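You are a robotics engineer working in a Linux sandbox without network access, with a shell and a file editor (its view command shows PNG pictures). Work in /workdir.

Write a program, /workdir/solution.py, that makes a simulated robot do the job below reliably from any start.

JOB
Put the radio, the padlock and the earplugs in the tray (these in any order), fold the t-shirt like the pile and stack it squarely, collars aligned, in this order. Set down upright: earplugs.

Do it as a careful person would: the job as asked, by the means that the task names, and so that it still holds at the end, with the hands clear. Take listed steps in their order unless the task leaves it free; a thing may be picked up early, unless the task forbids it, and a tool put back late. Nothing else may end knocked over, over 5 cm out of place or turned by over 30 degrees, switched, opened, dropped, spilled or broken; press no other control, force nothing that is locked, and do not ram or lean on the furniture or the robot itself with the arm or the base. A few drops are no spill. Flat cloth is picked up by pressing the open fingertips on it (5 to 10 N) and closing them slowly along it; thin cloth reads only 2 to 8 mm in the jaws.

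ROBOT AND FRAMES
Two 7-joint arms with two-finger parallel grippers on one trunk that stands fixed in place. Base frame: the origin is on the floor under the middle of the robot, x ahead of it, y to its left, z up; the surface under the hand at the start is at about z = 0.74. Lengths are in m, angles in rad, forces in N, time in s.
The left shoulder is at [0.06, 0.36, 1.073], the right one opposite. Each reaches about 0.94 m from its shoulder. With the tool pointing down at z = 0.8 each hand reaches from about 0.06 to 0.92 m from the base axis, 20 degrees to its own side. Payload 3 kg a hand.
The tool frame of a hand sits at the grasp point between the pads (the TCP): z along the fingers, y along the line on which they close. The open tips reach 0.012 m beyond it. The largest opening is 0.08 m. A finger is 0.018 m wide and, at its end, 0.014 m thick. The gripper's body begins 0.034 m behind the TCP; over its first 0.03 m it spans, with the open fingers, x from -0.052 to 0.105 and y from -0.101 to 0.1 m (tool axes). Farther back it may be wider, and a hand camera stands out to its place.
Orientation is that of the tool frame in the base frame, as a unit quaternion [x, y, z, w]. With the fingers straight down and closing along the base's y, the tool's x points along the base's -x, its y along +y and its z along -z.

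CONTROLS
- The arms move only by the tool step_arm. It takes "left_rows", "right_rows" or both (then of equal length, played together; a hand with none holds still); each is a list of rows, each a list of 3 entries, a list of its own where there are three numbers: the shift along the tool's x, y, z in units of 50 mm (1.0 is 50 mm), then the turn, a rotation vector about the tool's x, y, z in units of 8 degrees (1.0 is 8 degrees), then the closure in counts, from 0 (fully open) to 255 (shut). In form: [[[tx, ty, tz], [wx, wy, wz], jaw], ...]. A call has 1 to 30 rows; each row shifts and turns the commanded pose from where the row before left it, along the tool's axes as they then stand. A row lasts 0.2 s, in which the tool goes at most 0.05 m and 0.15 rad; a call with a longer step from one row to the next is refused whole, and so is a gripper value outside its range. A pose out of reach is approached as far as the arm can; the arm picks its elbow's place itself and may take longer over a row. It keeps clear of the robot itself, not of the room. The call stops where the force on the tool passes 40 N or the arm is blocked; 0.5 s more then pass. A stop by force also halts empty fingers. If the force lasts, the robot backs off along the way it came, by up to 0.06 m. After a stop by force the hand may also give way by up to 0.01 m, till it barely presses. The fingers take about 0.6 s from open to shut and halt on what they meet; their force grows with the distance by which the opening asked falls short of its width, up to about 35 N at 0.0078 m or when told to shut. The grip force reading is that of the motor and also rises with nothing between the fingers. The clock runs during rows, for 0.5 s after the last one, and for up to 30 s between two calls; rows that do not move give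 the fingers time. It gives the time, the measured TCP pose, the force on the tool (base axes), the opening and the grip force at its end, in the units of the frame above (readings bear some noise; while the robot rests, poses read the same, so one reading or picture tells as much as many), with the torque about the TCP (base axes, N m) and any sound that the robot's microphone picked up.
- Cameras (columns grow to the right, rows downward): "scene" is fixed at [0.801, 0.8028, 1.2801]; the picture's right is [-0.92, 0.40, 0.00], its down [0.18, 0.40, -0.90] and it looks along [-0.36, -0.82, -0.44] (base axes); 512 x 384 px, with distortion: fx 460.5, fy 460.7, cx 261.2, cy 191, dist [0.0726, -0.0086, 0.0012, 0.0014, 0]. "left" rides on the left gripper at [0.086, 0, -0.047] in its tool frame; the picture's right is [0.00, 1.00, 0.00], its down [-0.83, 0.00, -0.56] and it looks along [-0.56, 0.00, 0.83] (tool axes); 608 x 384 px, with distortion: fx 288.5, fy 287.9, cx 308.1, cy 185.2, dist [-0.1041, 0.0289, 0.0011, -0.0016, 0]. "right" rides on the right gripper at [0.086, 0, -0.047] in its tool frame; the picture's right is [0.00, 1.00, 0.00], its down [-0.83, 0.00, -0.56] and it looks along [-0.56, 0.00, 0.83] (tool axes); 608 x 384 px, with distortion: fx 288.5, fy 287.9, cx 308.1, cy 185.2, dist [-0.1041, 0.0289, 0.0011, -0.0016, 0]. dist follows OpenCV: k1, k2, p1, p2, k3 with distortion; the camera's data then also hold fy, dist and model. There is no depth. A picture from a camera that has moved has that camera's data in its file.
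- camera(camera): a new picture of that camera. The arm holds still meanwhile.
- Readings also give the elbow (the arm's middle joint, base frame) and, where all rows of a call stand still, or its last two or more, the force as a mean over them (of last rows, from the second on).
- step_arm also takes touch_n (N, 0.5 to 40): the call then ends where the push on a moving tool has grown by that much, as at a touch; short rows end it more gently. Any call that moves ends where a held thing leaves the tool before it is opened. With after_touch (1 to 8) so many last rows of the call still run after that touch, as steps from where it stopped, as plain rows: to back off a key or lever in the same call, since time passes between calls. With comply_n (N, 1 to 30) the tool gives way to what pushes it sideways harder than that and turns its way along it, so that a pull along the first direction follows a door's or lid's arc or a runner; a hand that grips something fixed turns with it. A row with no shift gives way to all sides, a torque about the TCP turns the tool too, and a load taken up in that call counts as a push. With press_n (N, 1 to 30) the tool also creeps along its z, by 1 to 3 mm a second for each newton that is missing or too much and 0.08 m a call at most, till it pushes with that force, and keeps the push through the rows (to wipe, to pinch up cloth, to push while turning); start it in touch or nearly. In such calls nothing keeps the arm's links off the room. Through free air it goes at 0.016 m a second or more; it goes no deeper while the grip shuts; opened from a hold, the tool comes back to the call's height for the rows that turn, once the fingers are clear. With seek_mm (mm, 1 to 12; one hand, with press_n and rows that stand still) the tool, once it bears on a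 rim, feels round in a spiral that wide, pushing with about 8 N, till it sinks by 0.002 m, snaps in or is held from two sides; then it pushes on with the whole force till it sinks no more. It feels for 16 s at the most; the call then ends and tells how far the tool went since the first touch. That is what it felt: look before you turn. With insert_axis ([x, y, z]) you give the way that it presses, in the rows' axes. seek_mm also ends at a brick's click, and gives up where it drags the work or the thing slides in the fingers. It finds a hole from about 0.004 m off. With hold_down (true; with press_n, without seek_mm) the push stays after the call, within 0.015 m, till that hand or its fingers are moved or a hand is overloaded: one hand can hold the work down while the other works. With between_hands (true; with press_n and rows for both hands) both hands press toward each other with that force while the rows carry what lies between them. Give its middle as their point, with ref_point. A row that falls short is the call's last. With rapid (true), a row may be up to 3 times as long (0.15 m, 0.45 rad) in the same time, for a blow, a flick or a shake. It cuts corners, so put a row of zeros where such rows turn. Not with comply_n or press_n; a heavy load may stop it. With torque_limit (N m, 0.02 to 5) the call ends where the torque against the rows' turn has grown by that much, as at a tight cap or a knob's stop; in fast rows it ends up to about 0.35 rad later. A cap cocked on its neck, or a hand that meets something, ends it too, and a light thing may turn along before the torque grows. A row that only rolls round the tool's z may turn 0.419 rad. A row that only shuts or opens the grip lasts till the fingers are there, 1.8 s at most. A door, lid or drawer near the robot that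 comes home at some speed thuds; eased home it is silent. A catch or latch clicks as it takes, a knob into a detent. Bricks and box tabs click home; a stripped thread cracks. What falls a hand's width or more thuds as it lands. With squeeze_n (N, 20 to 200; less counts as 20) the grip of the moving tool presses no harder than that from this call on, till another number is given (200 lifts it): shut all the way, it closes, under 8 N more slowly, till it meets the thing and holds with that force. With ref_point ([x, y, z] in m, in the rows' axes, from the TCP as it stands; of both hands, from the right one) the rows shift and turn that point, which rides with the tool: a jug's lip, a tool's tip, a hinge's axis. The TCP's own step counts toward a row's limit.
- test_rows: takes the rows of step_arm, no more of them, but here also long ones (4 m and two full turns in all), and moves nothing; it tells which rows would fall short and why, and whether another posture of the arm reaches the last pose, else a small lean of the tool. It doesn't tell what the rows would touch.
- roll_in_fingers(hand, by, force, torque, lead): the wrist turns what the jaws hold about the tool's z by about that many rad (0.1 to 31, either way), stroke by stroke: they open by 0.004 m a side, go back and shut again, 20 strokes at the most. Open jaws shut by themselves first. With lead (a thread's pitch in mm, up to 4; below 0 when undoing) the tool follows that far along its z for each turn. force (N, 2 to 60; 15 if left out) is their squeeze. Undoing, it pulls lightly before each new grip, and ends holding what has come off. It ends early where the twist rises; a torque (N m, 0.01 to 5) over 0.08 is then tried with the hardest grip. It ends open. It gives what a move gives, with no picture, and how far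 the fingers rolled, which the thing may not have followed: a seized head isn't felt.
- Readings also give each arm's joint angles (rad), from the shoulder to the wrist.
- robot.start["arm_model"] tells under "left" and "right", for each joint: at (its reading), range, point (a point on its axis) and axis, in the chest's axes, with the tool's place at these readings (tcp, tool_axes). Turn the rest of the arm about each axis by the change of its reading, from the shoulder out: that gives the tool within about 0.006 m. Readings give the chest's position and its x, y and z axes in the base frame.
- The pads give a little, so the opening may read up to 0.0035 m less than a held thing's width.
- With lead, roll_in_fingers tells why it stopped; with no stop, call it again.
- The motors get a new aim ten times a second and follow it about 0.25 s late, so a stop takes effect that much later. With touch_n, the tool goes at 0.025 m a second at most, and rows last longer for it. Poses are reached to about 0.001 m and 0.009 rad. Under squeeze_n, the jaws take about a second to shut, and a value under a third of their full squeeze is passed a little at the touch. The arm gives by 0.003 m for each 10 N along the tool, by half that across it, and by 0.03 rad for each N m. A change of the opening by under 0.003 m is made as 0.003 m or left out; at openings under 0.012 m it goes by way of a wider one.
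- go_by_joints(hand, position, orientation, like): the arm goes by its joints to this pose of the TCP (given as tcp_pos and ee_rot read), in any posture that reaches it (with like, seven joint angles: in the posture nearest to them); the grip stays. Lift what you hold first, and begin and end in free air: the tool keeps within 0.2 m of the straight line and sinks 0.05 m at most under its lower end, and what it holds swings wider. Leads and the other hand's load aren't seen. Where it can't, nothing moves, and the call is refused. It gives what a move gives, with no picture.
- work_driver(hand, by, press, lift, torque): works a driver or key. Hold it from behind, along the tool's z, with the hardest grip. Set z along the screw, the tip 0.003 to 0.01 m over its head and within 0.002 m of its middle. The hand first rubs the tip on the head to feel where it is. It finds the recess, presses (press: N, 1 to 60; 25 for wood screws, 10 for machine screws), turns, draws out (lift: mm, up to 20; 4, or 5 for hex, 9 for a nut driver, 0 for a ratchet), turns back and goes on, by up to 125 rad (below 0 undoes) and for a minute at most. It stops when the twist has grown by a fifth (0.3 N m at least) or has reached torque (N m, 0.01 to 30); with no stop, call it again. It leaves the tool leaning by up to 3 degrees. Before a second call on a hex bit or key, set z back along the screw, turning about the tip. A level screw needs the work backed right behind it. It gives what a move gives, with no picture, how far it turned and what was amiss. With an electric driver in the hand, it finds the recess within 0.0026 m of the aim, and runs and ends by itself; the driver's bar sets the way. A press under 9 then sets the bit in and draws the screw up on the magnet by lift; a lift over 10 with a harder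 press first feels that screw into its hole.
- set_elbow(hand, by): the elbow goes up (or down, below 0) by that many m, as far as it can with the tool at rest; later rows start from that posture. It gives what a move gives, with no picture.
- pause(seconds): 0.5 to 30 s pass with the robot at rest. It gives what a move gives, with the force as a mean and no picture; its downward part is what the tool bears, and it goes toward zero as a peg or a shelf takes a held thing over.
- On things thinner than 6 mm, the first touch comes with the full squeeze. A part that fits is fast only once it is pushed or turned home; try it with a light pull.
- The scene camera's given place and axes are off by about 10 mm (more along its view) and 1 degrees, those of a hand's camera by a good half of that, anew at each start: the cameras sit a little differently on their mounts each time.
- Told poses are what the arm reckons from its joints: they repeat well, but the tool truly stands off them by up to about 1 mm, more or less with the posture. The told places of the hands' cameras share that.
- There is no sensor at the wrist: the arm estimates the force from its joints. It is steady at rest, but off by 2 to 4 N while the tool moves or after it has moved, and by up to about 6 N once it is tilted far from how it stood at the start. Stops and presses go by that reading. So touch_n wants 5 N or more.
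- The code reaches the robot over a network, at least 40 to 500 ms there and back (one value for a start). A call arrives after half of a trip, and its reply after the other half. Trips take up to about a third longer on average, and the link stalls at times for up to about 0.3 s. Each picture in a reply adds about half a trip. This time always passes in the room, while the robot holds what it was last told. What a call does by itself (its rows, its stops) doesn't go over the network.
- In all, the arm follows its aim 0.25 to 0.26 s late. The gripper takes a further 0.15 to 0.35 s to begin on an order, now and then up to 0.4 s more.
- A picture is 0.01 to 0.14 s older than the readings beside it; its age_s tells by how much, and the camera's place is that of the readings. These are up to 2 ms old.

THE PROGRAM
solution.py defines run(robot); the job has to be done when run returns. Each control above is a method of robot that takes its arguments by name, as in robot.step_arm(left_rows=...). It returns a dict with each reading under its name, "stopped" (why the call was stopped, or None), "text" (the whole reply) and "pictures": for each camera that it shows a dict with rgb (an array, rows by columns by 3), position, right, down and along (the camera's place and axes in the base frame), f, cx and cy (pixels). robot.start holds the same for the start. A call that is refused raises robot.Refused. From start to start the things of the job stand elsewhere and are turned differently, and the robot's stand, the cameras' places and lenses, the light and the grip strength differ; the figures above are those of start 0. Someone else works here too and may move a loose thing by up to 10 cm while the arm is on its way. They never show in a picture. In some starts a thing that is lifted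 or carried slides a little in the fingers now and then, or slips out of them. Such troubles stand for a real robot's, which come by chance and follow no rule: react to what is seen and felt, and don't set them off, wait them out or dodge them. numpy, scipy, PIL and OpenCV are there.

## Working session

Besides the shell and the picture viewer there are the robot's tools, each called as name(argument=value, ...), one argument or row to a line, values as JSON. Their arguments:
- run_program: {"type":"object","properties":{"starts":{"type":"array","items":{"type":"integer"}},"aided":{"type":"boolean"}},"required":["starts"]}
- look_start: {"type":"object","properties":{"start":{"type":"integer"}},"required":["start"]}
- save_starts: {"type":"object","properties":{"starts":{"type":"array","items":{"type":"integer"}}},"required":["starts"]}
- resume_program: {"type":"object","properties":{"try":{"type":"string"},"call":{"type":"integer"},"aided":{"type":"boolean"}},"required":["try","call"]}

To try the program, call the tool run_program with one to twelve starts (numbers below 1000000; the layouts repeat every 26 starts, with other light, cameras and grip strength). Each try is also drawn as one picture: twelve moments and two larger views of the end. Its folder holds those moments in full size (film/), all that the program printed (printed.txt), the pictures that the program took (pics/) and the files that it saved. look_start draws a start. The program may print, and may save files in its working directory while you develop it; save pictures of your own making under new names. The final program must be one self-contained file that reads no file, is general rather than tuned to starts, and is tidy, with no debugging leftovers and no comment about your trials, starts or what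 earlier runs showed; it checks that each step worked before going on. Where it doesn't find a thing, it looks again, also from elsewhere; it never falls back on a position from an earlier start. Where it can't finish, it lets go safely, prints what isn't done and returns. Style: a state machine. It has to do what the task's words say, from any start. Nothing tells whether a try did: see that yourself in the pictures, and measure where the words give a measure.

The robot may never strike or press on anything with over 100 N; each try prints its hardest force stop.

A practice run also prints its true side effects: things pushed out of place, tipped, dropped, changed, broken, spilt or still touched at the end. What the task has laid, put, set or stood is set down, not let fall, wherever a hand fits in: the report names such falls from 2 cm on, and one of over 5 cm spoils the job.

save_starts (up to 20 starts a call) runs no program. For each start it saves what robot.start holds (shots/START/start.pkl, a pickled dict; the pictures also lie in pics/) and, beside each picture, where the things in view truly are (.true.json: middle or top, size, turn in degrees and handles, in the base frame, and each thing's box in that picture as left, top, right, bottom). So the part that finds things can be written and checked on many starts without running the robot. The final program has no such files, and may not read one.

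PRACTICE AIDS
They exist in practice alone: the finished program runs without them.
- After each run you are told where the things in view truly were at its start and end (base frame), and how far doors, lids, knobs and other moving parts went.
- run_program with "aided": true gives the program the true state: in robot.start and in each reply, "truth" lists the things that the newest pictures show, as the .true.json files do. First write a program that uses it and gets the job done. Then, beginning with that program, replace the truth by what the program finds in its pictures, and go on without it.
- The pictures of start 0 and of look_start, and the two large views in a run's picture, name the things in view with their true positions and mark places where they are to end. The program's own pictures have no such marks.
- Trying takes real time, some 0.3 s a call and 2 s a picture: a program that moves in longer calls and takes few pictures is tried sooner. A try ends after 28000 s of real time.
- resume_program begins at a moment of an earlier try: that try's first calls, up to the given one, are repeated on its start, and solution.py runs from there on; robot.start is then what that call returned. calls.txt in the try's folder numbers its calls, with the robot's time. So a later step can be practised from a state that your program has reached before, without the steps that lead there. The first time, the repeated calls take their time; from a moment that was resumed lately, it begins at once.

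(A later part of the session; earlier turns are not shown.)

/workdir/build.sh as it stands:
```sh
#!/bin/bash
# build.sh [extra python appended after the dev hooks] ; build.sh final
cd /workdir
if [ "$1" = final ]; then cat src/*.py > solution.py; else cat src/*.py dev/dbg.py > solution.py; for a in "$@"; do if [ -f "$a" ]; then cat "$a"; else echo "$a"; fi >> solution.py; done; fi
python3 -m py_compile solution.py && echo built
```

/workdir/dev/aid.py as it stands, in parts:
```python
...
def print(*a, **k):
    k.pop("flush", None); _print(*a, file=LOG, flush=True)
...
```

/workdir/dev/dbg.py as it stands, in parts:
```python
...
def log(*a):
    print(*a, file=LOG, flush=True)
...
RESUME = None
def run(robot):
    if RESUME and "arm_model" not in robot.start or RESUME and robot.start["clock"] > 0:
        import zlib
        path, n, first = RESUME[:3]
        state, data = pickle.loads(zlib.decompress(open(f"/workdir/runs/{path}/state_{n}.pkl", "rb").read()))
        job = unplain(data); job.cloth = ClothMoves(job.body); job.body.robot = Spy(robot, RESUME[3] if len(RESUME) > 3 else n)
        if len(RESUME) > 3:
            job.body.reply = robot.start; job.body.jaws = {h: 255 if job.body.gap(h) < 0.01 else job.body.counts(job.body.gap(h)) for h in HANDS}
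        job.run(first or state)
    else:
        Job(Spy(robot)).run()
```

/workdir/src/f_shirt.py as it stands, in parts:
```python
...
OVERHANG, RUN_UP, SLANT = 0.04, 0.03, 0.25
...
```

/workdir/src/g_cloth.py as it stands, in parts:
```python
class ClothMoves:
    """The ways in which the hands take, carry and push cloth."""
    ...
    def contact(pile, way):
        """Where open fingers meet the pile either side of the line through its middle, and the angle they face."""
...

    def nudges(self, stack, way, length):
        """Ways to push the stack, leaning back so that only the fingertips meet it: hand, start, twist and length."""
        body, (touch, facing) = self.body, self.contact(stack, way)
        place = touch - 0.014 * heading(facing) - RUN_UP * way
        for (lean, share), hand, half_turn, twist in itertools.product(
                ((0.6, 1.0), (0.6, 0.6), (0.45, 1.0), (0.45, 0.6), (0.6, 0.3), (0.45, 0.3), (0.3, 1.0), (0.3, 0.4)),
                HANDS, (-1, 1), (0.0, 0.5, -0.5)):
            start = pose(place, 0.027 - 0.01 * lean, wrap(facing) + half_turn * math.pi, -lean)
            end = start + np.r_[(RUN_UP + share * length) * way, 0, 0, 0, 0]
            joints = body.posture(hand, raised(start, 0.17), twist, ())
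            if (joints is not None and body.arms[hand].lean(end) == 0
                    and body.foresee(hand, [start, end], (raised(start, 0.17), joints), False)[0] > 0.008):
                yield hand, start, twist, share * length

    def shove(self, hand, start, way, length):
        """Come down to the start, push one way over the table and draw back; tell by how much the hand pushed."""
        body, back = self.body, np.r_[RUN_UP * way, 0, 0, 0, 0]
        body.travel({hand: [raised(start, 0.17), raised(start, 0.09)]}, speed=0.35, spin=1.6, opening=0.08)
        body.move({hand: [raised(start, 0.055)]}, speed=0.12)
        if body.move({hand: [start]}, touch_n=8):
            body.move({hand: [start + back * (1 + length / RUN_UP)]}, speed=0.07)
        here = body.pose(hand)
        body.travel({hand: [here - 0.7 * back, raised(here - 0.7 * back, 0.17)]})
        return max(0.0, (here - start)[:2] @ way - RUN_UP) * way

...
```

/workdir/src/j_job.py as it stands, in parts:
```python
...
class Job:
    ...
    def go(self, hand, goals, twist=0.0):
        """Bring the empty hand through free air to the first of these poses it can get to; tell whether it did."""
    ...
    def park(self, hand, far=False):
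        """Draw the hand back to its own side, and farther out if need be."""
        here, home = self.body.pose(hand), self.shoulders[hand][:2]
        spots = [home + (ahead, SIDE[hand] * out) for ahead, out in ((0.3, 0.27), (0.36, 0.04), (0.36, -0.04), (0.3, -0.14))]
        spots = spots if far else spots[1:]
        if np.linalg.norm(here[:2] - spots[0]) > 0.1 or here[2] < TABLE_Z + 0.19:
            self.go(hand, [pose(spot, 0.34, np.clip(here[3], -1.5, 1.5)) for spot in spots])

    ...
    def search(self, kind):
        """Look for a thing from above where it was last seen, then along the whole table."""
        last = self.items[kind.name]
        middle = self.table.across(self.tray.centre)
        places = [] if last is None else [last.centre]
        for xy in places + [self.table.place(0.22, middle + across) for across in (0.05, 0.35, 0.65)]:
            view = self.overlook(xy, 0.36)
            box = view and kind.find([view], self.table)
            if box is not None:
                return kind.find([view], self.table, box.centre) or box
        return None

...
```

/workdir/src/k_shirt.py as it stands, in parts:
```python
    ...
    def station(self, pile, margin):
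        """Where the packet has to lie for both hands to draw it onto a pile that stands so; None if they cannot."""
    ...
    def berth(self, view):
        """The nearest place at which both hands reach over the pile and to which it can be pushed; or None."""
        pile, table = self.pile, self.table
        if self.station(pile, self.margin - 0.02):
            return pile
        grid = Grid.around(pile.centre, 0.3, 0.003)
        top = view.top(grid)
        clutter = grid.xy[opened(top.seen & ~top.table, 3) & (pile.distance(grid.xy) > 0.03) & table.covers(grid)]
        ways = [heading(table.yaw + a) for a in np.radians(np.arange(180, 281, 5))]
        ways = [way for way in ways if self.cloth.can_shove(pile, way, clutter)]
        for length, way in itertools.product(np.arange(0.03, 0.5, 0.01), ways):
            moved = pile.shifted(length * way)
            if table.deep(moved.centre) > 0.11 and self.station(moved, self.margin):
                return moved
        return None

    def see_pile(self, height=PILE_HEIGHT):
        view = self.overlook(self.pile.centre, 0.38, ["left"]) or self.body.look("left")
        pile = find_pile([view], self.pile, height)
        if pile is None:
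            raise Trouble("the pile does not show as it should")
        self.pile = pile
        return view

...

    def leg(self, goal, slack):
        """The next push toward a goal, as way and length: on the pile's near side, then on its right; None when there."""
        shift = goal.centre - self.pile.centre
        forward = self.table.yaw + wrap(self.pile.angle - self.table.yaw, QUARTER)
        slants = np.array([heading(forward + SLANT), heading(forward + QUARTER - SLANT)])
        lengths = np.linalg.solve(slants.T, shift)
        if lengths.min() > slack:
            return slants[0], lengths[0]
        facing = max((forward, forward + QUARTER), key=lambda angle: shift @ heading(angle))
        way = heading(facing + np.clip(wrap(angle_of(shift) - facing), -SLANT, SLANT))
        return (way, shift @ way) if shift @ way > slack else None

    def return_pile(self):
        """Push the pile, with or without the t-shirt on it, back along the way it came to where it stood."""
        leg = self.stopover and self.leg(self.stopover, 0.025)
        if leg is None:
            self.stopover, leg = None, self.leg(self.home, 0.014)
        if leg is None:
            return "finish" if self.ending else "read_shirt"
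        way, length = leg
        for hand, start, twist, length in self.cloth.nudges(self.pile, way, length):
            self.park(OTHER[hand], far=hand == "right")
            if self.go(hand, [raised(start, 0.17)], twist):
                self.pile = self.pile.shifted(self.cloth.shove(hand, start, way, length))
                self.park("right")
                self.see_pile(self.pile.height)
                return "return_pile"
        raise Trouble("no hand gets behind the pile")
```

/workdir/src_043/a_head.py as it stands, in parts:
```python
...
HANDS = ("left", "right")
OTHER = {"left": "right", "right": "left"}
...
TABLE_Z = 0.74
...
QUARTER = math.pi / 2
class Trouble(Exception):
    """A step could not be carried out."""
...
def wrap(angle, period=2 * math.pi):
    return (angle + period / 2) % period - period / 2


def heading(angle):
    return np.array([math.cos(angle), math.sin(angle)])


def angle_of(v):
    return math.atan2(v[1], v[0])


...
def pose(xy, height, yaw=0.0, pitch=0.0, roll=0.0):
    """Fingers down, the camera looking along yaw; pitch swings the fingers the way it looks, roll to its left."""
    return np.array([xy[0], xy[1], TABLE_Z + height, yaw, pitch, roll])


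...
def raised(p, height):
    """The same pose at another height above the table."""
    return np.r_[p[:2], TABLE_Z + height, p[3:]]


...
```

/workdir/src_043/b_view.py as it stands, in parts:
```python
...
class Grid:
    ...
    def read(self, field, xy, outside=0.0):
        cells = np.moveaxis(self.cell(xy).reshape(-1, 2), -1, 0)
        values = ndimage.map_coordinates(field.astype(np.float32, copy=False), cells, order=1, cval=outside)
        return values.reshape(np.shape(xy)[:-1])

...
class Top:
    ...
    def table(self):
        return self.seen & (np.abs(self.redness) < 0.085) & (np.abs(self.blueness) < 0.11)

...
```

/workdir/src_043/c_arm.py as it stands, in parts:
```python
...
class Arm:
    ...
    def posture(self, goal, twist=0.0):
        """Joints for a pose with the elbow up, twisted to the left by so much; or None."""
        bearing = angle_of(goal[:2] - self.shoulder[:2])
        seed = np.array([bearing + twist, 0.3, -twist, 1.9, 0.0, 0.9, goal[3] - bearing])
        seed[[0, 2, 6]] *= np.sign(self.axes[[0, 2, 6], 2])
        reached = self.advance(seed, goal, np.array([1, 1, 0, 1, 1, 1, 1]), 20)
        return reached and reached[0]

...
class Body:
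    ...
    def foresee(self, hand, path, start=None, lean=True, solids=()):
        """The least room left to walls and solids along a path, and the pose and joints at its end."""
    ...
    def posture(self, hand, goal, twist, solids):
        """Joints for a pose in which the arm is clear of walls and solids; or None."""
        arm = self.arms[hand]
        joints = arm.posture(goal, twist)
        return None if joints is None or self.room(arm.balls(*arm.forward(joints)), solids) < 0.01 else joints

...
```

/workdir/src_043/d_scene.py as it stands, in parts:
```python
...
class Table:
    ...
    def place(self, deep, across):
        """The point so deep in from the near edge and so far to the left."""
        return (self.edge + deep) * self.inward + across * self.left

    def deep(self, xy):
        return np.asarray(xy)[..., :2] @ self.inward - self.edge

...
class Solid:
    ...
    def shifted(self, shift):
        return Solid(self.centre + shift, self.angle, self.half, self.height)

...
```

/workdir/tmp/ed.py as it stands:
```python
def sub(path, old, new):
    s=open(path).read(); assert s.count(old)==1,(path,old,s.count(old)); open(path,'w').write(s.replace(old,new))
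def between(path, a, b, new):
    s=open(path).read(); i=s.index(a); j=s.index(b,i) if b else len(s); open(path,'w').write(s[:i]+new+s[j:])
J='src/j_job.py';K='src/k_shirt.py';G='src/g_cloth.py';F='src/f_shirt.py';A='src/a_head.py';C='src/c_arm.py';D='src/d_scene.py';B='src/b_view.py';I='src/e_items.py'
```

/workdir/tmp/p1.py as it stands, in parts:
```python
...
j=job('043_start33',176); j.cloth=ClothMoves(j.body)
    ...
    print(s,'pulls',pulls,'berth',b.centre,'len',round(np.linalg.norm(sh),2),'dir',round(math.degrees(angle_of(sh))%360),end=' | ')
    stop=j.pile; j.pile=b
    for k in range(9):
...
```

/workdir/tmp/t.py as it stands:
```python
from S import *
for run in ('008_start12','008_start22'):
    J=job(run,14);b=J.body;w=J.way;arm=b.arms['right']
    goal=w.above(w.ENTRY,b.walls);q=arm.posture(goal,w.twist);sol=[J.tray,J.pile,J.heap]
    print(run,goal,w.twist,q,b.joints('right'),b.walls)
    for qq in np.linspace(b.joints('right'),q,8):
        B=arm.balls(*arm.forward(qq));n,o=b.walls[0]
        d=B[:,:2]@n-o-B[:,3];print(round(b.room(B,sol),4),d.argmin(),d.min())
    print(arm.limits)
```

```bash
cd /workdir && export PYTHONPATH=$PYTHONPATH:tmp && cat > tmp/e1.py <<'EOF'
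from ed import *
between(G,"    def nudges(self","    def shove(self",'''    def nudges(self, stack, legs, leans=(0.6, 0.45, 0.3)):
        """Ways to push the stack along one of the legs, leaning back so that only the fingertips meet it.

        Each is the hand, its start, its elbow's twist, the way and the length.
        """
        body = self.body
        for lean, share, (way, length), hand, half_turn, twist in itertools.product(
                leans, (1.0, 0.6, 0.3), legs, HANDS, (-1, 1), (0.0, 0.5, -0.5)):
            touch, facing = self.contact(stack, way)
            start = pose(touch - 0.014 * heading(facing) - RUN_UP * way, 0.027 - 0.01 * lean,
                         wrap(facing) + half_turn * math.pi, -lean)
            end = start + np.r_[(RUN_UP + share * length) * way, 0, 0, 0, 0]
            if body.arms[hand].lean(end) > 0 or (share < 1 and share * length < 0.025):
                continue
            joints = body.posture(hand, raised(start, 0.17), twist, ())
            if joints is not None and body.foresee(hand, [start, end], (raised(start, 0.17), joints), False)[0] > 0.008:
                yield hand, start, twist, way, share * length

''')
between(K,"    def leg(self","        raise Trouble(\"no hand gets behind",'''    def legs(self, stack, goal, slack):
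        """The pushes on the stack's near side and on its right that lead to a goal, as ways and lengths."""
        shift = goal.centre - stack.centre
        forward = self.table.yaw + wrap(stack.angle - self.table.yaw, QUARTER)
        slants = np.array([heading(forward + SLANT), heading(forward + QUARTER - SLANT)])
        lengths = np.linalg.solve(slants.T, shift)
        if lengths.min() > slack:
            return list(zip(slants, lengths))
        facing = max((forward, forward + QUARTER), key=lambda angle: shift @ heading(angle))
        way = heading(facing + np.clip(wrap(angle_of(shift) - facing), -SLANT, SLANT))
        return [(way, shift @ way)] if shift @ way > slack else []

    def returnable(self, stack):
        """Whether a few pushes would bring a stack from there to where the pile stands now."""
        for _ in range(4):
            legs = self.legs(stack, self.pile, 0.025)
            push = next(self.cloth.nudges(stack, legs, (0.6,)), None)
            if push is None:
                return not legs
            stack = stack.shifted(push[3] * push[4])
        return False

    def return_pile(self):
        """Push the pile, with or without the t-shirt on it, back along the way it came to where it stood."""
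        legs = self.stopover and self.legs(self.pile, self.stopover, 0.025)
        if not legs:
            self.stopover, legs = None, self.legs(self.pile, self.home, 0.014)
        if not legs:
            return "finish" if self.ending else "read_shirt"
        for hand, start, twist, way, length in self.cloth.nudges(self.pile, legs):
            self.park(OTHER[hand], far=hand == "right")
            if self.go(hand, [raised(start, 0.17)], twist):
                self.pile = self.pile.shifted(self.cloth.shove(hand, start, way, length))
                self.park("right")
                self.see_pile(self.pile.height)
                return "return_pile"
''')
sub(K,"""        for length, way in itertools.product(np.arange(0.03, 0.5, 0.01), ways):
            moved = pile.shifted(length * way)
            if table.deep(moved.centre) > 0.11 and self.station(moved, self.margin):
                return moved
        return None
""","""        places = []
        for way in ways:
            along = (pile.shifted(length * way) for length in np.arange(0.03, 0.5, 0.01))
            places += itertools.islice((p for p in along if table.deep(p.centre) > 0.11 and self.station(p, self.margin)), 1)
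        places.sort(key=lambda place: np.linalg.norm(place.centre - pile.centre))
        return next(filter(self.returnable, places), next(iter(places), None))
""")
EOF
python3 tmp/e1.py; python3 - <<'EOF'
s=open('/workdir/tmp/p1.py').read()
i=s.index("    stop=j.pile; j.pile=b")
s=s[:i]+'''    print(f'{time.time()-t:.1f}s',end=' ')
    stop=j.pile; j.pile=b
    for k in range(9):
        legs=stop and j.legs(j.pile,stop,0.025)
        if not legs: stop,legs=None,j.legs(j.pile,j.home,0.014)
        if not legs: break
        o=next(j.cloth.nudges(j.pile,legs),None)
        if o is None: print('STUCK',legs,end=''); break
        j.pile=j.pile.shifted(o[3]*o[4]); print(f"{o[0][0]} {math.degrees(angle_of(o[3])):.0f}d {o[4]:.2f} p{-o[1][4]:.2f} t{o[2]};",end=' ')
    print('err',j.pile.centre-j.home.centre)
'''
open('/workdir/tmp/p1.py','w').write(s)
EOF
./build.sh dev/t.py && time python3 tmp/p1.py
```

```text
built
0 pulls 1 berth [0.561 0.208] len 0.19 dir 220 | 0.9s l 32d 0.17 p0.60 t0.0; l 94d 0.03 p0.60 t0.0; l 4d 0.06 p0.60 t0.0; err [-0.     0.007]
1 pulls 0 berth [0.604 0.282] len 0.04 dir 200 | 0.1s r 6d 0.04 p0.60 t0.0; err [ 0.001 -0.009]
2 pulls 0 berth [0.574 0.356] len 0.14 dir 220 | 0.4s l -2d 0.05 p0.60 t0.0; l 60d 0.11 p0.60 t0.0; err [0. 0.]
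3 pulls 0 berth [0.531 0.278] len 0.16 dir 240 | 0.3s l 26d 0.09 p0.60 t0.0; l 88d 0.10 p0.60 t0.0; err [0. 0.]
4 pulls 2 berth [0.552 0.2  ] len 0.23 dir 255 | 1.0s l 40d 0.12 p0.60 t0.0; l 102d 0.15 p0.60 t0.0; l 12d 0.13 p0.60 t0.0; err [-0.002  0.012]
5 pulls 0 berth [0.509 0.281] len 0.3 dir 235 | 0.5s l 30d 0.21 p0.60 t0.0; l 92d 0.14 p0.60 t0.0; err [0. 0.]
6 pulls 1 berth [0.515 0.242] len 0.25 dir 220 | 0.9s l 39d 0.25 p0.60 t0.0; l 11d 0.06 p0.60 t0.0; err [-0.001  0.006]
7 pulls 0 berth [0.51  0.285] len 0.2 dir 225 | 0.4s l 29d 0.16 p0.60 t0.0; l 91d 0.06 p0.60 t0.0; err [0. 0.]
8 pulls 0 berth [0.626 0.197] len 0.23 dir 240 | 0.3s l 14d 0.07 p0.60 t0.0; l 76d 0.19 p0.60 t0.0; err [-0.  0.]
9 pulls 0 berth [0.633 0.209] len 0.04 dir 190 | 0.2s l 10d 0.04 p0.60 t0.0; err [0. 0.]
10 pulls 0 berth [0.513 0.398] len 0.12 dir 215 | 0.2s l 63d 0.08 p0.60 t0.0; l 1d 0.06 p0.60 t0.0; err [0. 0.]
11 pulls 1 berth [0.524 0.308] len 0.18 dir 205 | 0.8s l 21d 0.18 p0.60 t0.0; l 12d 0.06 p0.60 t0.0; err [0. 0.]
12 pulls 0 berth [0.495 0.352] len 0.15 dir 230 | 0.5s r 16d 0.08 p0.60 t0.0; l 78d 0.09 p0.60 t0.0; err [0. 0.]
13 pulls 0 berth [0.517 0.316] len 0.16 dir 250 | 0.2s l 21d 0.04 p0.60 t0.0; l 83d 0.14 p0.60 t0.0; err [0. 0.]
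15 pulls 1 berth [0.577 0.249] len 0.24 dir 240 | 0.7s l 20d 0.10 p0.60 t0.0; l 82d 0.17 p0.60 t0.0; l 9d 0.06 p0.45 t0.5; err [0. 0.]
17 pulls 0 berth [0.485 0.367] len 0.11 dir 245 | 0.3s r 16d 0.03 p0.60 t0.0; l 78d 0.09 p0.60 t0.0; err [0. 0.]
18 pulls 1 berth [0.67  0.228] len 0.12 dir 230 | 0.7s l 54d 0.12 p0.60 t0.0; l -8d 0.07 p0.60 t0.0; err [-0.    -0.001]
margin 0.008
margin -0.004
19 pulls 5 berth [0.603 0.212] len 0.27 dir 260 | 1.3s l 28d 0.05 p0.60 t0.0; l 90d 0.24 p0.60 t0.0; l 11d 0.12 p0.45 t0.0; l 11d 0.08 p0.60 t0.0; err [0. 0.]
20 pulls 0 berth [0.6   0.268] len 0.05 dir 230 | 0.1s l 72d 0.05 p0.60 t0.0; l -18d 0.02 p0.45 t0.5; err [0. 0.]
24 pulls 0 berth [0.577 0.326] len 0.14 dir 215 | 0.4s l 66d 0.08 p0.60 t0.0; l 4d 0.08 p0.60 t0.0; err [0. 0.]
25 pulls 0 berth [0.519 0.279] len 0.03 dir 245 | 0.0s l 89d 0.03 p0.60 t0.0; err [-0.012  0.   ]
real	0m11.159s
user	0m11.284s
sys	0m0.060s
```

```bash
cd /workdir && for s in 32 33 30; do grep -A22 "^STATE stack" runs/043_start$s/log.txt | cut -c1-260; grep -B4 "^STATE stack" runs/043_start$s/log.txt | cut -c1-330; done
```

```text
STATE stack after #204 cpu 30.3
  #205 [391.5|1745] step n=4 {'rapid': True} l:[0.606 0.055 0.99 ] g80.0 F[1. 1. 0.] r:[ 0.608 -0.18   0.989] g79.7 F[ 2. -2. -1.] 
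  #206 [393.5|1749] step n=3 {'rapid': True} l:[0.58  0.016 0.8  ] g47.0 F[ 0.  0. -0.] r:[ 0.584 -0.139  0.801] g46.7 F[ 2. -0. -1.] 
  #207 [394.6|1756] step n=2  l:[0.582 0.016 0.764] g47.0 F[-0.  1.  2.] r:[ 0.586 -0.14   0.764] g46.6 F[1. 0. 3.] 
  #208 [397.4|1790] step n=11 {'press_n': 8} l:[0.605 0.016 0.761] g7.0 F[-2.  2.  8.] r:[ 0.61  -0.14   0.762] g8.7 F[ 0. -3.  8.] 
  #209 [400.1|1819] step n=6  l:[0.674 0.02  0.887] g6.9 F[-2.  1. -0.] r:[ 0.68  -0.144  0.884] g8.2 F[ 2. -0. -2.] 
  #210 [404.3|1870] step n=14  l:[0.597 0.396 0.888] g6.8 F[ 1.  0. -1.] r:[0.658 0.245 0.891] g8.0 F[ 3.  0. -0.] 
  #211 [409.2|1927] step n=14  l:[0.372 0.291 0.812] g6.8 F[ 2.  1. -0.] r:[0.432 0.139 0.812] g7.7 F[ 5. -1.  2.] 
  #212 [410.4|1941] step n=3  l:[0.372 0.292 0.817] g39.8 F[0. 1. 1.] r:[0.432 0.14  0.816] g39.7 F[ 3. -0. -2.] 
  #213 [412.8|1951] step n=5  l:[0.373 0.292 0.939] g39.8 F[1. 1. 1.] r:[0.432 0.14  0.939] g39.7 F[ 1. -1. -1.] 
STATE check_stack after #213 cpu 30.7
  #214 [415.5|1955] go_b n= {'hand': 'right'} l:[0.374 0.291 0.939] g39.8 F[-0.  1.  0.] r:[ 0.42 -0.32  1.08] g39.7 F[ 2. -2. -0.] 
  #215 [418.5|1957] go_b n= {'hand': 'left'} l:[0.491 0.272 1.119] g39.8 F[-1.  2. -1.] r:[ 0.42 -0.32  1.08] g39.7 F[ 2. -0. -0.] 
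  #216 look left shot 48
   SHIRT -> return_pile [[0.577, 0.334, 0.042], [0.557, 0.279, 0.053], [0.503, 0.216, 0.055], [0.427, 0.303, 0.058], [0.593, 0.304, 0.045]] open 0.27 top 0.817 c [0.483, 0.254] PILE [([0.474, 0.246], -69.0), ([0.504, 0.26], -69.0)]
   area 0.0483 sheet (array([0.587, 0.009]), array([0.486, 0.352]), -0.0) packet (array([ 0.688, -0.061]), array([0.232, 0.209]), np.float64(0.011)) pile (array([0.484, 0.251]), array([0.238, 0.21 ]), np.float64(0.374)) goal (array([0.499, 0.251]), array([0.22
STATE return_pile after #216 cpu 31.0
  #217 [421.2|1961] step n=7 {'rapid': True} l:[0.341 0.178 0.829] g79.8 F[-1.  2.  0.] 
  #218 [422.3|1962] step n=2  l:[0.341 0.178 0.796] g79.8 F[0. 0. 0.] 
  #219 [424.2|1964] step n=1 {'touch_n': 8} l:[0.342 0.178 0.762] g79.8 F[-2.  1.  1.] 
  #220 [427.6|1993] step n=27  l:[0.487 0.255 0.764] g79.8 F[ 1.  2. -0.] stopped in row 14 (left hand): the force on the tool passed its limit 
  #221 [429.3|1997] step n=5  l:[0.461 0.241 0.91 ] g79.8 F[ 1.  2. -1.] 
  #222 [431.2|1999] go_b n= {'hand': 'left'} l:[0.624 0.322 1.12 ] g79.8 F[ 1.  1. -2.] r:[ 0.42 -0.32  1.08] g39.7 F[ 4. -2.  1.] 
  #203 [388.6|1741] go_b n= {'hand': 'left'} l:[ 0.704 -0.055  1.1  ] g80.0 F[1. 2. 0.] r:[ 0.42 -0.32  1.08] g79.7 F[ 1.  0. -1.] 
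  #204 look left shot 47
   SHIRT -> stack [[0.797, -0.017, 0.007], [0.755, -0.06, 0.011], [0.683, -0.1, 0.013], [0.645, 0.006, 0.016], [0.802, -0.05, 0.009]] open 0.27 top 0.78 c [0.679, -0.058] PILE [([0.496, 0.251], -67.0), ([0.504, 0.26], -69.0)]
   area 0.0483 sheet (array([0.587, 0.009]), array([0.486, 0.352]), -0.0) packet (array([ 0.688, -0.061]), array([0.232, 0.209]), np.float64(0.011)) pile (array([0.499, 0.251]), array([0.229, 0.201]), np.float64(0.364)) goal (array([0.499, 0.251]), array([0.229, 0.201]), np.float64(0.364)) False
STATE stack after #204 cpu 30.3
STATE stack after #176 cpu 26.1
  #177 [363.5|1643] step n=4 {'rapid': True} l:[0.589 0.112 0.99 ] g80.1 F[-1.  0. -1.] r:[ 0.593 -0.126  0.99 ] g80.1 F[ 1.  2. -1.] 
  #178 [365.6|1644] step n=3 {'rapid': True} l:[0.565 0.072 0.8  ] g46.9 F[-1. -0. -0.] r:[ 0.568 -0.082  0.8  ] g46.9 F[ 1.  0. -0.] 
  #179 [366.8|1651] step n=2  l:[0.566 0.071 0.764] g46.9 F[-1.  0.  3.] r:[ 0.57  -0.084  0.763] g46.9 F[2. 2. 4.] 
  #180 [370.4|1700] step n=11 {'press_n': 8} l:[0.59  0.071 0.761] g8.0 F[-3.  0.  8.] r:[ 0.594 -0.083  0.762] g7.3 F[-1.  0.  9.] 
  #181 [372.4|1729] step n=6  l:[0.659 0.077 0.885] g7.7 F[-1. -1. -1.] r:[ 0.662 -0.087  0.886] g7.0 F[-1.  2. -0.] 
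  #182 [375.6|1763] step n=12  l:[0.625 0.405 0.89 ] g7.7 F[-1. -1.  0.] r:[0.646 0.244 0.888] g7.0 F[0. 3. 0.] 
  #183 [379.9|1811] step n=14  l:[0.383 0.355 0.812] g7.7 F[ 0. -1. -0.] r:[0.403 0.195 0.812] g7.0 F[ 0.  3. -0.] 
  #184 [381.3|1826] step n=3  l:[0.383 0.355 0.816] g39.9 F[-1. -1. -1.] r:[0.403 0.195 0.815] g39.9 F[ 1.  1. -2.] 
  #185 [383.0|1836] step n=5  l:[0.382 0.356 0.94 ] g39.9 F[-0. -0. -1.] r:[0.403 0.194 0.94 ] g39.9 F[ 1.  2. -0.] 
STATE check_stack after #185 cpu 26.4
  #186 [386.0|1839] go_b n= {'hand': 'right'} l:[0.382 0.355 0.939] g39.9 F[-1. -1. -1.] r:[ 0.42 -0.32  1.08] g39.9 F[1. 2. 2.] 
  #187 [388.2|1841] go_b n= {'hand': 'left'} l:[0.493 0.31  1.12 ] g39.9 F[-2.  0.  0.] r:[ 0.42 -0.32  1.08] g39.9 F[1. 3. 2.] 
  #188 look left shot 42
   SHIRT -> return_pile [[0.591, 0.327, 0.045], [0.563, 0.282, 0.056], [0.506, 0.241, 0.055], [0.442, 0.387, 0.059], [0.597, 0.301, 0.046]] open 0.28 top 0.819 c [0.481, 0.286] PILE [([0.466, 0.289], -84.0), ([0.503, 0.297], -84.0)]
   area 0.0476 sheet (array([ 0.582, -0.005]), array([0.477, 0.352]), 0.011) packet (array([ 0.672, -0.004]), array([0.23 , 0.208]), np.float64(0.019)) pile (array([0.475, 0.286]), array([0.244, 0.213]), np.float64(0.076)) goal (array([0.495, 0.288]), array([0
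STATE return_pile after #188 cpu 26.7
  #189 [391.3|1846] step n=7 {'rapid': True} l:[0.344 0.182 0.83 ] g79.8 F[ 1. -0. -0.] 
  #190 [392.5|1848] step n=2  l:[0.346 0.182 0.795] g79.8 F[-0.  1.  1.] 
  #191 [394.6|1850] step n=1 {'touch_n': 8} l:[0.346 0.182 0.762] g79.8 F[-1. -1.  0.] 
  #192 [397.3|1872] step n=19  l:[0.433 0.253 0.764] g79.8 F[-0. -0. -0.] stopped in row 10 (left hand): the force on the tool passed its limit 
  #193 [399.1|1881] step n=5  l:[0.409 0.234 0.91 ] g79.8 F[ 0. -0.  1.] 
  #194 [401.1|1883] go_b n= {'hand': 'left'} l:[0.557 0.35  1.121] g79.8 F[-1. -0.  1.] r:[ 0.42 -0.32  1.08] g39.9 F[-0.  1.  2.] 
  #175 [360.5|1638] go_b n= {'hand': 'left'} l:[0.688 0.004 1.1  ] g80.1 F[ 0. -0.  1.] r:[ 0.42 -0.32  1.08] g80.1 F[1. 0. 1.] 
  #176 look left shot 41
   SHIRT -> stack [[0.769, 0.023, 0.011], [0.744, -0.015, 0.008], [0.684, -0.051, 0.013], [0.629, 0.098, 0.019], [0.784, 0.003, 0.008]] open 0.27 top 0.781 c [0.664, -0.004] PILE [([0.495, 0.287], -81.0), ([0.504, 0.297], -84.0)]
   area 0.0476 sheet (array([ 0.582, -0.005]), array([0.477, 0.352]), 0.011) packet (array([ 0.672, -0.004]), array([0.23 , 0.208]), np.float64(0.019)) pile (array([0.495, 0.288]), array([0.233, 0.2  ]), np.float64(0.118)) goal (array([0.495, 0.288]), array([0.233, 0.2  ]), np.float64(0.118)) False
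STATE stack after #176 cpu 26.1
STATE stack after #201 cpu 29.4
  #202 [378.8|1640] step n=5 {'rapid': True} l:[0.648 0.012 0.99 ] g80.0 F[0. 2. 1.] r:[ 0.646 -0.225  0.991] g79.6 F[-1.  0. -1.] 
  #203 [380.8|1643] step n=3 {'rapid': True} l:[ 0.625 -0.028  0.801] g47.0 F[1. 0. 1.] r:[ 0.624 -0.184  0.8  ] g46.6 F[-1. -0.  0.] 
  #204 [382.0|1649] step n=2  l:[ 0.624 -0.029  0.764] g47.0 F[-0.  0.  3.] r:[ 0.624 -0.184  0.763] g46.6 F[-1. -1.  4.] 
  #205 [384.8|1685] step n=11 {'press_n': 8} l:[ 0.647 -0.028  0.762] g8.8 F[-2.  0.  7.] r:[ 0.648 -0.183  0.761] g7.5 F[-2. -1.  8.] 
  #206 [386.6|1710] step n=6  l:[ 0.719 -0.021  0.886] g8.1 F[-1. -1.  2.] r:[ 0.717 -0.184  0.886] g7.3 F[-1. -0. -1.] 
  #207 [389.8|1747] step n=13  l:[0.646 0.342 0.89 ] g8.0 F[2. 0. 1.] r:[0.683 0.184 0.889] g7.3 F[-0. -0.  1.] 
  #208 [393.2|1789] step n=14  l:[0.412 0.257 0.812] g8.1 F[ 2. -0.  4.] r:[0.451 0.098 0.811] g7.3 F[ 0. -0.  1.] 
  #209 [395.2|1809] step n=3  l:[0.412 0.257 0.816] g40.1 F[ 2. -1.  1.] r:[0.451 0.098 0.815] g40.3 F[-2. -2. -2.] 
  #210 [397.0|1819] step n=5  l:[0.412 0.258 0.939] g40.1 F[-0.  0.  1.] r:[0.45  0.097 0.94 ] g40.3 F[-0. -1.  1.] 
STATE check_stack after #210 cpu 29.8
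  #211 [399.6|1822] go_b n= {'hand': 'right'} l:[0.412 0.258 0.94 ] g40.1 F[ 2.  1. -0.] r:[ 0.42 -0.4   1.08] g40.3 F[-1. -1. -0.] 
  #212 [401.7|1825] go_b n= {'hand': 'left'} l:[0.523 0.226 1.12 ] g40.1 F[ 1. -0.  2.] r:[ 0.42 -0.4   1.08] g40.3 F[-1. -0. -0.] 
  #213 look left shot 45
   SHIRT -> return_pile [[0.598, 0.262, 0.056], [0.61, 0.2, 0.051], [0.564, 0.154, 0.055], [0.511, 0.253, 0.053], [0.63, 0.239, 0.048]] open 0.28 top 0.816 c [0.513, 0.204] PILE [([0.532, 0.204], -71.0), ([0.54, 0.216], -74.0)]
   area 0.0494 sheet (array([0.596, 0.01 ]), array([0.487, 0.352]), 0.075) packet (array([ 0.726, -0.103]), array([0.233, 0.213]), np.float64(0.035)) pile (array([0.515, 0.208]), array([0.24 , 0.212]), np.float64(0.273)) goal (array([0.529, 0.205]), array([0.2
STATE return_pile after #213 cpu 30.1
  #214 [404.2|1829] step n=7 {'rapid': True} l:[0.389 0.088 0.83 ] g80.0 F[1. 1. 2.] 
  #215 [405.3|1830] step n=2  l:[0.389 0.087 0.795] g80.0 F[-0.  0.  2.] 
  #216 [407.2|1832] step n=1 {'touch_n': 8} l:[0.389 0.087 0.761] g80.0 F[1. 1. 2.] 
  #217 [409.7|1856] step n=26  l:[0.468 0.168 0.764] g80.0 F[-1.  2.  3.] stopped in row 10 (left hand): the force on the tool passed its limit 
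  #218 [411.4|1866] step n=5  l:[0.447 0.146 0.91 ] g80.0 F[-1.  0.  1.] 
  #219 [413.3|1869] go_b n= {'hand': 'left'} l:[0.594 0.275 1.12 ] g80.0 F[-0. -1.  2.] r:[ 0.42 -0.4   1.08] g40.3 F[-1. -2. -0.] 
  #200 [375.7|1636] go_b n= {'hand': 'left'} l:[0.574 0.002 1.1  ] g80.0 F[0. 2. 3.] r:[ 0.42  -0.399  1.08 ] g79.6 F[-2.  0.  1.] 
  #201 look left shot 44
   SHIRT -> stack [[0.816, -0.072, 0.015], [0.811, -0.135, 0.008], [0.757, -0.167, 0.013], [0.729, -0.056, 0.011], [0.842, -0.097, 0.006]] open 0.27 top 0.78 c [0.722, -0.103] PILE [([0.532, 0.204], -71.0), ([0.54, 0.216], -74.0)]
   area 0.0494 sheet (array([0.596, 0.01 ]), array([0.487, 0.352]), 0.075) packet (array([ 0.726, -0.103]), array([0.233, 0.213]), np.float64(0.035)) pile (array([0.529, 0.205]), array([0.239, 0.202]), np.float64(0.274)) goal (array([0.529, 0.205]), array([0.239, 0.202]), np.float64(0.274)) False
STATE stack after #201 cpu 29.4
```

```bash
cd /workdir && python3 - <<'EOF'
s=open('dev/dbg.py').read()
s=s.replace("""def run(robot):
    if RESUME""","""BENCH = {}
def run(robot):
    global RESUME
    if BENCH and robot.start["clock"] > 0:
        RESUME = BENCH[min(BENCH, key=lambda c: abs(c - robot.start["clock"]))]
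    if RESUME""")
open('dev/dbg.py','w').write(s)
EOF
cat > dev/k1.py <<'EOF'
# log the true place of the pile's bodies at each waypoint of stacking and pushing
def tr(body, tag):
    body.robot.camera(camera="scene"); t = body.robot.truth["blue t-shirt"]; K = np.array(t["own_corners"] + [t["neck"]])
    log("   AT", tag, "hem/neck", np.c_[K[[0, 1, 4], :2], K[[0, 1, 4], 2] - TABLE_Z].round(3).tolist(), "c", t["centre"][:2], "PILE", [(x["centre"], x["yaw"]) for k, x in sorted(body.robot.truth.items()) if k.startswith("folded")])
_carry2 = ClothMoves.carry
def carry2(s, paths, **o):
    if s.body.robot.state != "stack": return _carry2(s, paths, **o)
    n = len(paths["left"])
    if n < 4:
        _carry2(s, paths, **o); tr(s.body, "carried"); return
    for a in range(n):
        _carry2(s, {h: p[a:a + 1] for h, p in paths.items()}, **o); tr(s.body, a)
ClothMoves.carry = carry2
BENCH = {360.5: ("043_start33", 176, "stack"), 388.6: ("043_start32", 204, "stack")}
EOF
./build.sh dev/t.py dev/k1.py; grep -nE "^ *(176|177)\b" runs/043_start33/calls.txt | cut -c1-200; grep -nE "^ *(204|205)\b" runs/043_start32/calls.txt | cut -c1-200
```

```text
built
176:176 360.8 s camera
177:177 363.5 s step_arm
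204:204 388.7 s camera
205:205 391.5 s step_arm
```

```bash
cd /workdir && python3 - <<'EOF'
s=open('dev/k1.py').read()
s=s.replace("    for a in range(n):\n","""    if FINE:
        paths = {h: [(s.body.pose(h) + p[0]) / 2, p[0], (p[0] + p[1]) / 2, *p[1:]] for h, p in paths.items()}; n += 2
    for a in range(n):\n""")+"FINE = True\n"
open('dev/k1.py','w').write(s)
EOF
./build.sh dev/t.py dev/k1.py
```

```text
built
```

resume_program(
  try="043_start33",
  call=176,
  aided=true,
)

```text
start 33: the program ran to its end; ended at 405 s after 42 calls; force stops 0; side effects: shirt pile was pushed out of place; picture: runs/044_start33/film.png
truly, at the start (base frame, m): radio middle [0.529, 0.037, 0.755], turned 14.0 degrees; shirt tray top [0.69, -0.35, 0.744], turned -90.0 degrees; padlock middle [0.51, -0.205, 0.75], turned -68.0 degrees; earplugs middle [0.557, 0.245, 0.762], turned 102.0 degrees; blue t-shirt middle [0.701, 0.033, 0.77], its own corners (two of the hem, then the upper outer ends) [[0.62, 0.04, 0.742], [0.694, 0.003, 0.744], [0.703, -0.053, 0.741], [0.631, 0.112, 0.741]], the middle of its top edge [0.802, 0.026, 0.749], 18% lying open; tray middle [0.69, -0.35, 0.76], turned -90.0 degrees; folded blue t-shirt middle [0.657, 0.434, 0.771], turned -75.0 degrees; folded blue t-shirt middle [0.667, 0.447, 0.75], turned -78.0 degrees
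truly, at the end (base frame, m): radio middle [0.725, -0.361, 0.759], turned -1.0 degrees; shirt tray top [0.69, -0.35, 0.744], turned -90.0 degrees; padlock middle [0.643, -0.385, 0.754], turned -90.0 degrees; earplugs middle [0.645, -0.335, 0.766], turned 146.0 degrees; blue t-shirt middle [0.482, 0.287, 0.794], its own corners (two of the hem, then the upper outer ends) [[0.593, 0.327, 0.79], [0.567, 0.287, 0.79], [0.505, 0.242, 0.794], [0.443, 0.389, 0.796]], the middle of its top edge [0.598, 0.301, 0.789], 28% lying open; bus coupler middle [0.505, 0.707, 0.748], turned -2.0 degrees; tray middle [0.69, -0.35, 0.76], turned -90.0 degrees; licence key case middle [0.62, 0.707, 0.748], turned 3.0 degrees
return_pile: it found no way there; nothing moved
return_pile: it found no way there; nothing moved
return_pile: it found no way there; nothing moved
return_pile: it found no way there; nothing moved
return_pile: it found no way there; nothing moved
return_pile: it found no way there; nothing moved
return_pile: it found no way there; nothing moved
return_pile: it found no way there; nothing moved
return_pile: it found no way there; nothing moved
return_pile: it found no way there; nothing moved
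return_pile: it found no way there; nothing moved
return_pile: it found no way there; nothing moved
return_pile: it found no way there; nothing moved
return_pile: it found no way there; nothing moved
return_pile: it found no way there; nothing moved
return_pile: it found no way there; nothing moved
Done.
```

```bash
cd /workdir; cut -c1-300 runs/044_start33/log.txt | head -70
```

```text
STATE stack after #176 cpu 1.0
  #177 [363.4|1065] step n=4 {'rapid': True} l:[0.589 0.112 0.99 ] g80.1 F[-2.  0.  1.] r:[ 0.594 -0.126  0.99 ] g80.1 F[ 1.  1. -0.] 
  #178 [365.5|1067] step n=3 {'rapid': True} l:[0.565 0.071 0.8  ] g46.9 F[-2.  0. -1.] r:[ 0.568 -0.082  0.8  ] g46.9 F[ 0.  1. -0.] 
  #179 [366.6|1071] step n=2  l:[0.565 0.071 0.764] g46.9 F[-2.  0.  3.] r:[ 0.569 -0.084  0.764] g47.3 F[1. 1. 3.] 
  #180 [369.6|1095] step n=11 {'press_n': 8} l:[0.589 0.071 0.761] g8.0 F[-2.  2.  8.] r:[ 0.593 -0.084  0.763] g8.0 F[-1.  2.  7.] 
  #181 [371.6|1112] step n=6  l:[0.659 0.077 0.885] g7.7 F[-1. -1. -1.] r:[ 0.662 -0.085  0.886] g7.3 F[2. 3. 0.] 
   AT carried hem/neck [[0.777, 0.02, 0.01], [0.75, -0.016, 0.009], [0.791, 0.0, 0.008]] c [0.698, -0.003] PILE [([0.495, 0.287, 0.771], -81.0), ([0.504, 0.297, 0.75], -84.0)]
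  #183 [375.7|1146] step n=11  l:[0.624 0.404 0.889] g7.7 F[-2. -2. -0.] r:[0.648 0.242 0.889] g7.3 F[-0.  4. -0.] 
   AT carried hem/neck [[0.736, 0.337, 0.01], [0.705, 0.303, 0.008], [0.748, 0.314, 0.008]] c [0.663, 0.322] PILE [([0.495, 0.287, 0.771], -81.0), ([0.504, 0.297, 0.75], -84.0)]
  #185 [378.2|1166] step n=3  l:[0.578 0.4   0.894] g7.7 F[-1. -2. -2.] r:[0.599 0.239 0.894] g7.3 F[ 0.  1. -0.] 
   AT 0 hem/neck [[0.704, 0.355, 0.01], [0.681, 0.316, 0.01], [0.721, 0.335, 0.008]] c [0.63, 0.325] PILE [([0.495, 0.287, 0.771], -81.0), ([0.504, 0.297, 0.75], -84.0)]
  #187 [380.1|1184] step n=3  l:[0.531 0.394 0.901] g7.7 F[-1. -1. -0.] r:[0.551 0.233 0.9  ] g7.3 F[1. 2. 0.] 
   AT 1 hem/neck [[0.671, 0.357, 0.009], [0.656, 0.316, 0.012], [0.688, 0.336, 0.008]] c [0.597, 0.322] PILE [([0.494, 0.287, 0.771], -81.0), ([0.504, 0.297, 0.75], -84.0)]
  #189 [381.7|1199] step n=2  l:[0.49  0.384 0.894] g7.7 F[-0. -0. -2.] r:[0.51  0.223 0.895] g7.3 F[ 2.  2. -1.] 
   AT 2 hem/neck [[0.648, 0.349, 0.009], [0.635, 0.311, 0.029], [0.656, 0.323, 0.009]] c [0.566, 0.313] PILE [([0.494, 0.287, 0.771], -81.0), ([0.504, 0.297, 0.75], -84.0)]
  #191 [383.4|1215] step n=2  l:[0.448 0.374 0.891] g7.7 F[-1. -2.  0.] r:[0.468 0.213 0.89 ] g7.3 F[1. 3. 0.] 
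   AT 3 hem/neck [[0.622, 0.341, 0.038], [0.597, 0.3, 0.049], [0.628, 0.314, 0.038]] c [0.524, 0.302] PILE [([0.494, 0.287, 0.771], -81.0), ([0.504, 0.297, 0.75], -84.0)]
  #193 [385.3|1233] step n=3  l:[0.405 0.358 0.84 ] g7.7 F[-1. -1. -1.] r:[0.424 0.198 0.84 ] g7.3 F[0. 2. 0.] 
   AT 4 hem/neck [[0.605, 0.332, 0.05], [0.58, 0.29, 0.05], [0.612, 0.305, 0.048]] c [0.497, 0.29] PILE [([0.494, 0.287, 0.771], -81.0), ([0.504, 0.297, 0.75], -84.0)]
  #195 [386.9|1250] step n=2  l:[0.382 0.356 0.812] g7.7 F[-1. -1. -1.] r:[0.403 0.196 0.813] g7.3 F[2. 3. 2.] 
   AT 5 hem/neck [[0.593, 0.328, 0.05], [0.566, 0.287, 0.051], [0.597, 0.301, 0.049]] c [0.481, 0.287] PILE [([0.494, 0.287, 0.771], -81.0), ([0.504, 0.297, 0.75], -84.0)]
  #197 [388.6|1265] step n=3  l:[0.382 0.356 0.816] g39.5 F[-1. -0. -1.] r:[0.402 0.195 0.817] g40.3 F[2. 2. 0.] 
  #198 [390.6|1273] step n=5  l:[0.383 0.356 0.94 ] g39.5 F[-2. -1.  0.] r:[0.402 0.195 0.94 ] g40.3 F[1. 2. 0.] 
STATE check_stack after #198 cpu 1.3
  #199 [393.4|1275] go_b n= {'hand': 'right'} l:[0.383 0.356 0.94 ] g39.5 F[-1.  0. -0.] r:[ 0.42 -0.32  1.08] g40.3 F[2. 3. 1.] 
  #200 [395.6|1277] go_b n= {'hand': 'left'} l:[0.494 0.31  1.12 ] g39.5 F[-1.  1. -0.] r:[ 0.42  -0.32   1.079] g40.3 F[-0.  1.  1.] 
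  #201 look left shot 0
   SHIRT -> return_pile [[0.593, 0.327, 0.05], [0.567, 0.287, 0.05], [0.505, 0.242, 0.054], [0.443, 0.389, 0.056], [0.598, 0.301, 0.049]] open 0.28 top 0.821 c [0.482, 0.287] PILE [([0.494, 0.287], -81.0), ([0.504, 0.297], -84.0)]
   area 0.0476 sheet (array([ 0.582, -0.005]), array([0.477, 0.352]), 0.011) packet (array([ 0.672, -0.004]), array([0.23 , 0.208]), np.float64(0.019)) pile (array([0.486, 0.287]), array([0.239, 0.212]), np.float64(0.055)) goal (array([0.495, 0.288]), array([0.233, 0.2  ]), np.float64(0.118)) True
STATE return_pile after #201 cpu 1.5
  #202 [398.7|1280] go_b n= {'hand': 'left'} l:[0.36 0.63 1.08] g39.5 F[-1.  0. -1.] r:[ 0.42  -0.32   1.079] g40.3 F[2. 2. 1.] 
TROUBLE return_pile it found no way there; nothing moved line 2051
   SHIRT -> return_pile [[0.593, 0.327, 0.05], [0.567, 0.287, 0.05], [0.505, 0.242, 0.054], [0.443, 0.389, 0.056], [0.598, 0.301, 0.049]] open 0.28 top 0.821 c [0.482, 0.287] PILE [([0.494, 0.287], -81.0), ([0.504, 0.297], -84.0)]
   area 0.0476 sheet (array([ 0.582, -0.005]), array([0.477, 0.352]), 0.011) packet (array([ 0.672, -0.004]), array([0.23 , 0.208]), np.float64(0.019)) pile (array([0.486, 0.287]), array([0.239, 0.212]), np.float64(0.055)) goal (array([0.495, 0.288]), array([0.233, 0.2  ]), np.float64(0.118)) True
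STATE return_pile after #203 cpu 1.6
TROUBLE return_pile it found no way there; nothing moved line 2051
   SHIRT -> return_pile [[0.593, 0.327, 0.05], [0.567, 0.287, 0.05], [0.505, 0.242, 0.054], [0.443, 0.389, 0.056], [0.598, 0.301, 0.049]] open 0.28 top 0.821 c [0.482, 0.287] PILE [([0.494, 0.287], -81.0), ([0.504, 0.297], -84.0)]
   area 0.0476 sheet (array([ 0.582, -0.005]), array([0.477, 0.352]), 0.011) packet (array([ 0.672, -0.004]), array([0.23 , 0.208]), np.float64(0.019)) pile (array([0.486, 0.287]), array([0.239, 0.212]), np.float64(0.055)) goal (array([0.495, 0.288]), array([0.233, 0.2  ]), np.float64(0.118)) True
STATE return_pile after #204 cpu 1.8
TROUBLE return_pile it found no way there; nothing moved line 2051
   SHIRT -> return_pile [[0.593, 0.327, 0.05], [0.567, 0.287, 0.05], [0.505, 0.242, 0.054], [0.443, 0.389, 0.056], [0.598, 0.301, 0.049]] open 0.28 top 0.821 c [0.482, 0.287] PILE [([0.494, 0.287], -81.0), ([0.504, 0.297], -84.0)]
   area 0.0476 sheet (array([ 0.582, -0.005]), array([0.477, 0.352]), 0.011) packet (array([ 0.672, -0.004]), array([0.23 , 0.208]), np.float64(0.019)) pile (array([0.486, 0.287]), array([0.239, 0.212]), np.float64(0.055)) goal (array([0.495, 0.288]), array([0.233, 0.2  ]), np.float64(0.118)) True
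STATE return_pile after #205 cpu 1.9
TROUBLE return_pile it found no way there; nothing moved line 2051
   SHIRT -> return_pile [[0.593, 0.327, 0.05], [0.567, 0.287, 0.05], [0.505, 0.242, 0.054], [0.443, 0.389, 0.056], [0.598, 0.301, 0.049]] open 0.28 top 0.821 c [0.482, 0.287] PILE [([0.494, 0.287], -81.0), ([0.504, 0.297], -84.0)]
   area 0.0476 sheet (array([ 0.582, -0.005]), array([0.477, 0.352]), 0.011) packet (array([ 0.672, -0.004]), array([0.23 , 0.208]), np.float64(0.019)) pile (array([0.486, 0.287]), array([0.239, 0.212]), np.float64(0.055)) goal (array([0.495, 0.288]), array([0.233, 0.2  ]), np.float64(0.118)) True
STATE return_pile after #206 cpu 2.0
TROUBLE return_pile it found no way there; nothing moved line 2051
   SHIRT -> return_pile [[0.593, 0.327, 0.05], [0.567, 0.287, 0.05], [0.505, 0.242, 0.054], [0.443, 0.389, 0.056], [0.598, 0.301, 0.049]] open 0.28 top 0.821 c [0.482, 0.287] PILE [([0.494, 0.287], -81.0), ([0.504, 0.297], -84.0)]
   area 0.0476 sheet (array([ 0.582, -0.005]), array([0.477, 0.352]), 0.011) packet (array([ 0.672, -0.004]), array([0.23 , 0.208]), np.float64(0.019)) pile (array([0.486, 0.287]), array([0.239, 0.212]), np.float64(0.055)) goal (array([0.495, 0.288]), array([0.233, 0.2  ]), np.float64(0.118)) True
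STATE return_pile after #207 cpu 2.1
TROUBLE return_pile it found no way there; nothing moved line 2051
   SHIRT -> return_pile [[0.593, 0.327, 0.05], [0.567, 0.287, 0.05], [0.505, 0.242, 0.054], [0.443, 0.389, 0.056], [0.598, 0.301, 0.049]] open 0.28 top 0.821 c [0.482, 0.287] PILE [([0.494, 0.287], -81.0), ([0.504, 0.297], -84.0)]
   area 0.0476 sheet (array([ 0.582, -0.005]), array([0.477, 0.352]), 0.011) packet (array([ 0.672, -0.004]), array([0.23 , 0.208]), np.float64(0.019)) pile (array([0.486, 0.287]), array([0.239, 0.212]), np.float64(0.055)) goal (array([0.495, 0.288]), array([0.233, 0.2  ]), np.float64(0.118)) True
STATE return_pile after #208 cpu 2.3
TROUBLE return_pile it found no way there; nothing moved line 2051
   SHIRT -> return_pile [[0.593, 0.327, 0.05], [0.567, 0.287, 0.05], [0.505, 0.242, 0.054], [0.443, 0.389, 0.056], [0.598, 0.301, 0.049]] open 0.28 top 0.821 c [0.482, 0.287] PILE [([0.494, 0.287], -81.0), ([0.504, 0.297], -84.0)]
   area 0.0476 sheet (array([ 0.582, -0.005]), array([0.477, 0.352]), 0.011) packet (array([ 0.672, -0.004]), array([0.23 , 0.208]), np.float64(0.019)) pile (array([0.486, 0.287]), array([0.239, 0.212]), np.float64(0.055)) goal (array([0.495, 0.288]), array([0.233, 0.2  ]), np.float64(0.118)) True
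STATE return_pile after #209 cpu 2.4
TROUBLE return_pile it found no way there; nothing moved line 2051
   SHIRT -> return_pile [[0.593, 0.327, 0.05], [0.567, 0.287, 0.05], [0.505, 0.242, 0.054], [0.443, 0.389, 0.056], [0.598, 0.301, 0.049]] open 0.28 top 0.821 c [0.482, 0.287] PILE [([0.494, 0.287], -81.0), ([0.504, 0.297], -84.0)]
   area 0.0476 sheet (array([ 0.582, -0.005]), array([0.477, 0.352]), 0.011) packet (array([ 0.672, -0.004]), array([0.23 , 0.208]), np.float64(0.019)) pile (array([0.486, 0.287]), array([0.239, 0.212]), np.float64(0.055)) goal (array([0.495, 0.288]), array([0.233, 0.2  ]), np.float64(0.118)) True
STATE return_pile after #210 cpu 2.6
TROUBLE return_pile it found no way there; nothing moved line 2051
   SHIRT -> return_pile [[0.593, 0.327, 0.05], [0.567, 0.287, 0.05], [0.505, 0.242, 0.054], [0.443, 0.389, 0.056], [0.598, 0.301, 0.049]] open 0.28 top 0.821 c [0.482, 0.287] PILE [([0.494, 0.287], -81.0), ([0.504, 0.297], -84.0)]
   area 0.0476 sheet (array([ 0.582, -0.005]), array([0.477, 0.352]), 0.011) packet (array([ 0.672, -0.004]), array([0.23 , 0.208]), np.float64(0.019)) pile (array([0.486, 0.287]), array([0.239, 0.212]), np.float64(0.055)) goal (array([0.495, 0.288]), array([0.233, 0.2  ]), np.float64(0.118)) True
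STATE return_pile after #211 cpu 2.8
TROUBLE return_pile it found no way there; nothing moved line 2051
   SHIRT -> return_pile [[0.593, 0.327, 0.05], [0.567, 0.287, 0.05], [0.505, 0.242, 0.054], [0.443, 0.389, 0.056], [0.598, 0.301, 0.049]] open 0.28 top 0.821 c [0.482, 0.287] PILE [([0.494, 0.287], -81.0), ([0.504, 0.297], -84.0)]
   area 0.0476 sheet (array([ 0.582, -0.005]), array([0.477, 0.352]), 0.011) packet (array([ 0.672, -0.004]), array([0.23 , 0.208]), np.float64(0.019)) pile (array([0.486, 0.287]), array([0.239, 0.212]), np.float64(0.055)) goal (array([0.495, 0.288]), array([0.233, 0.2  ]), np.float64(0.118)) True
```

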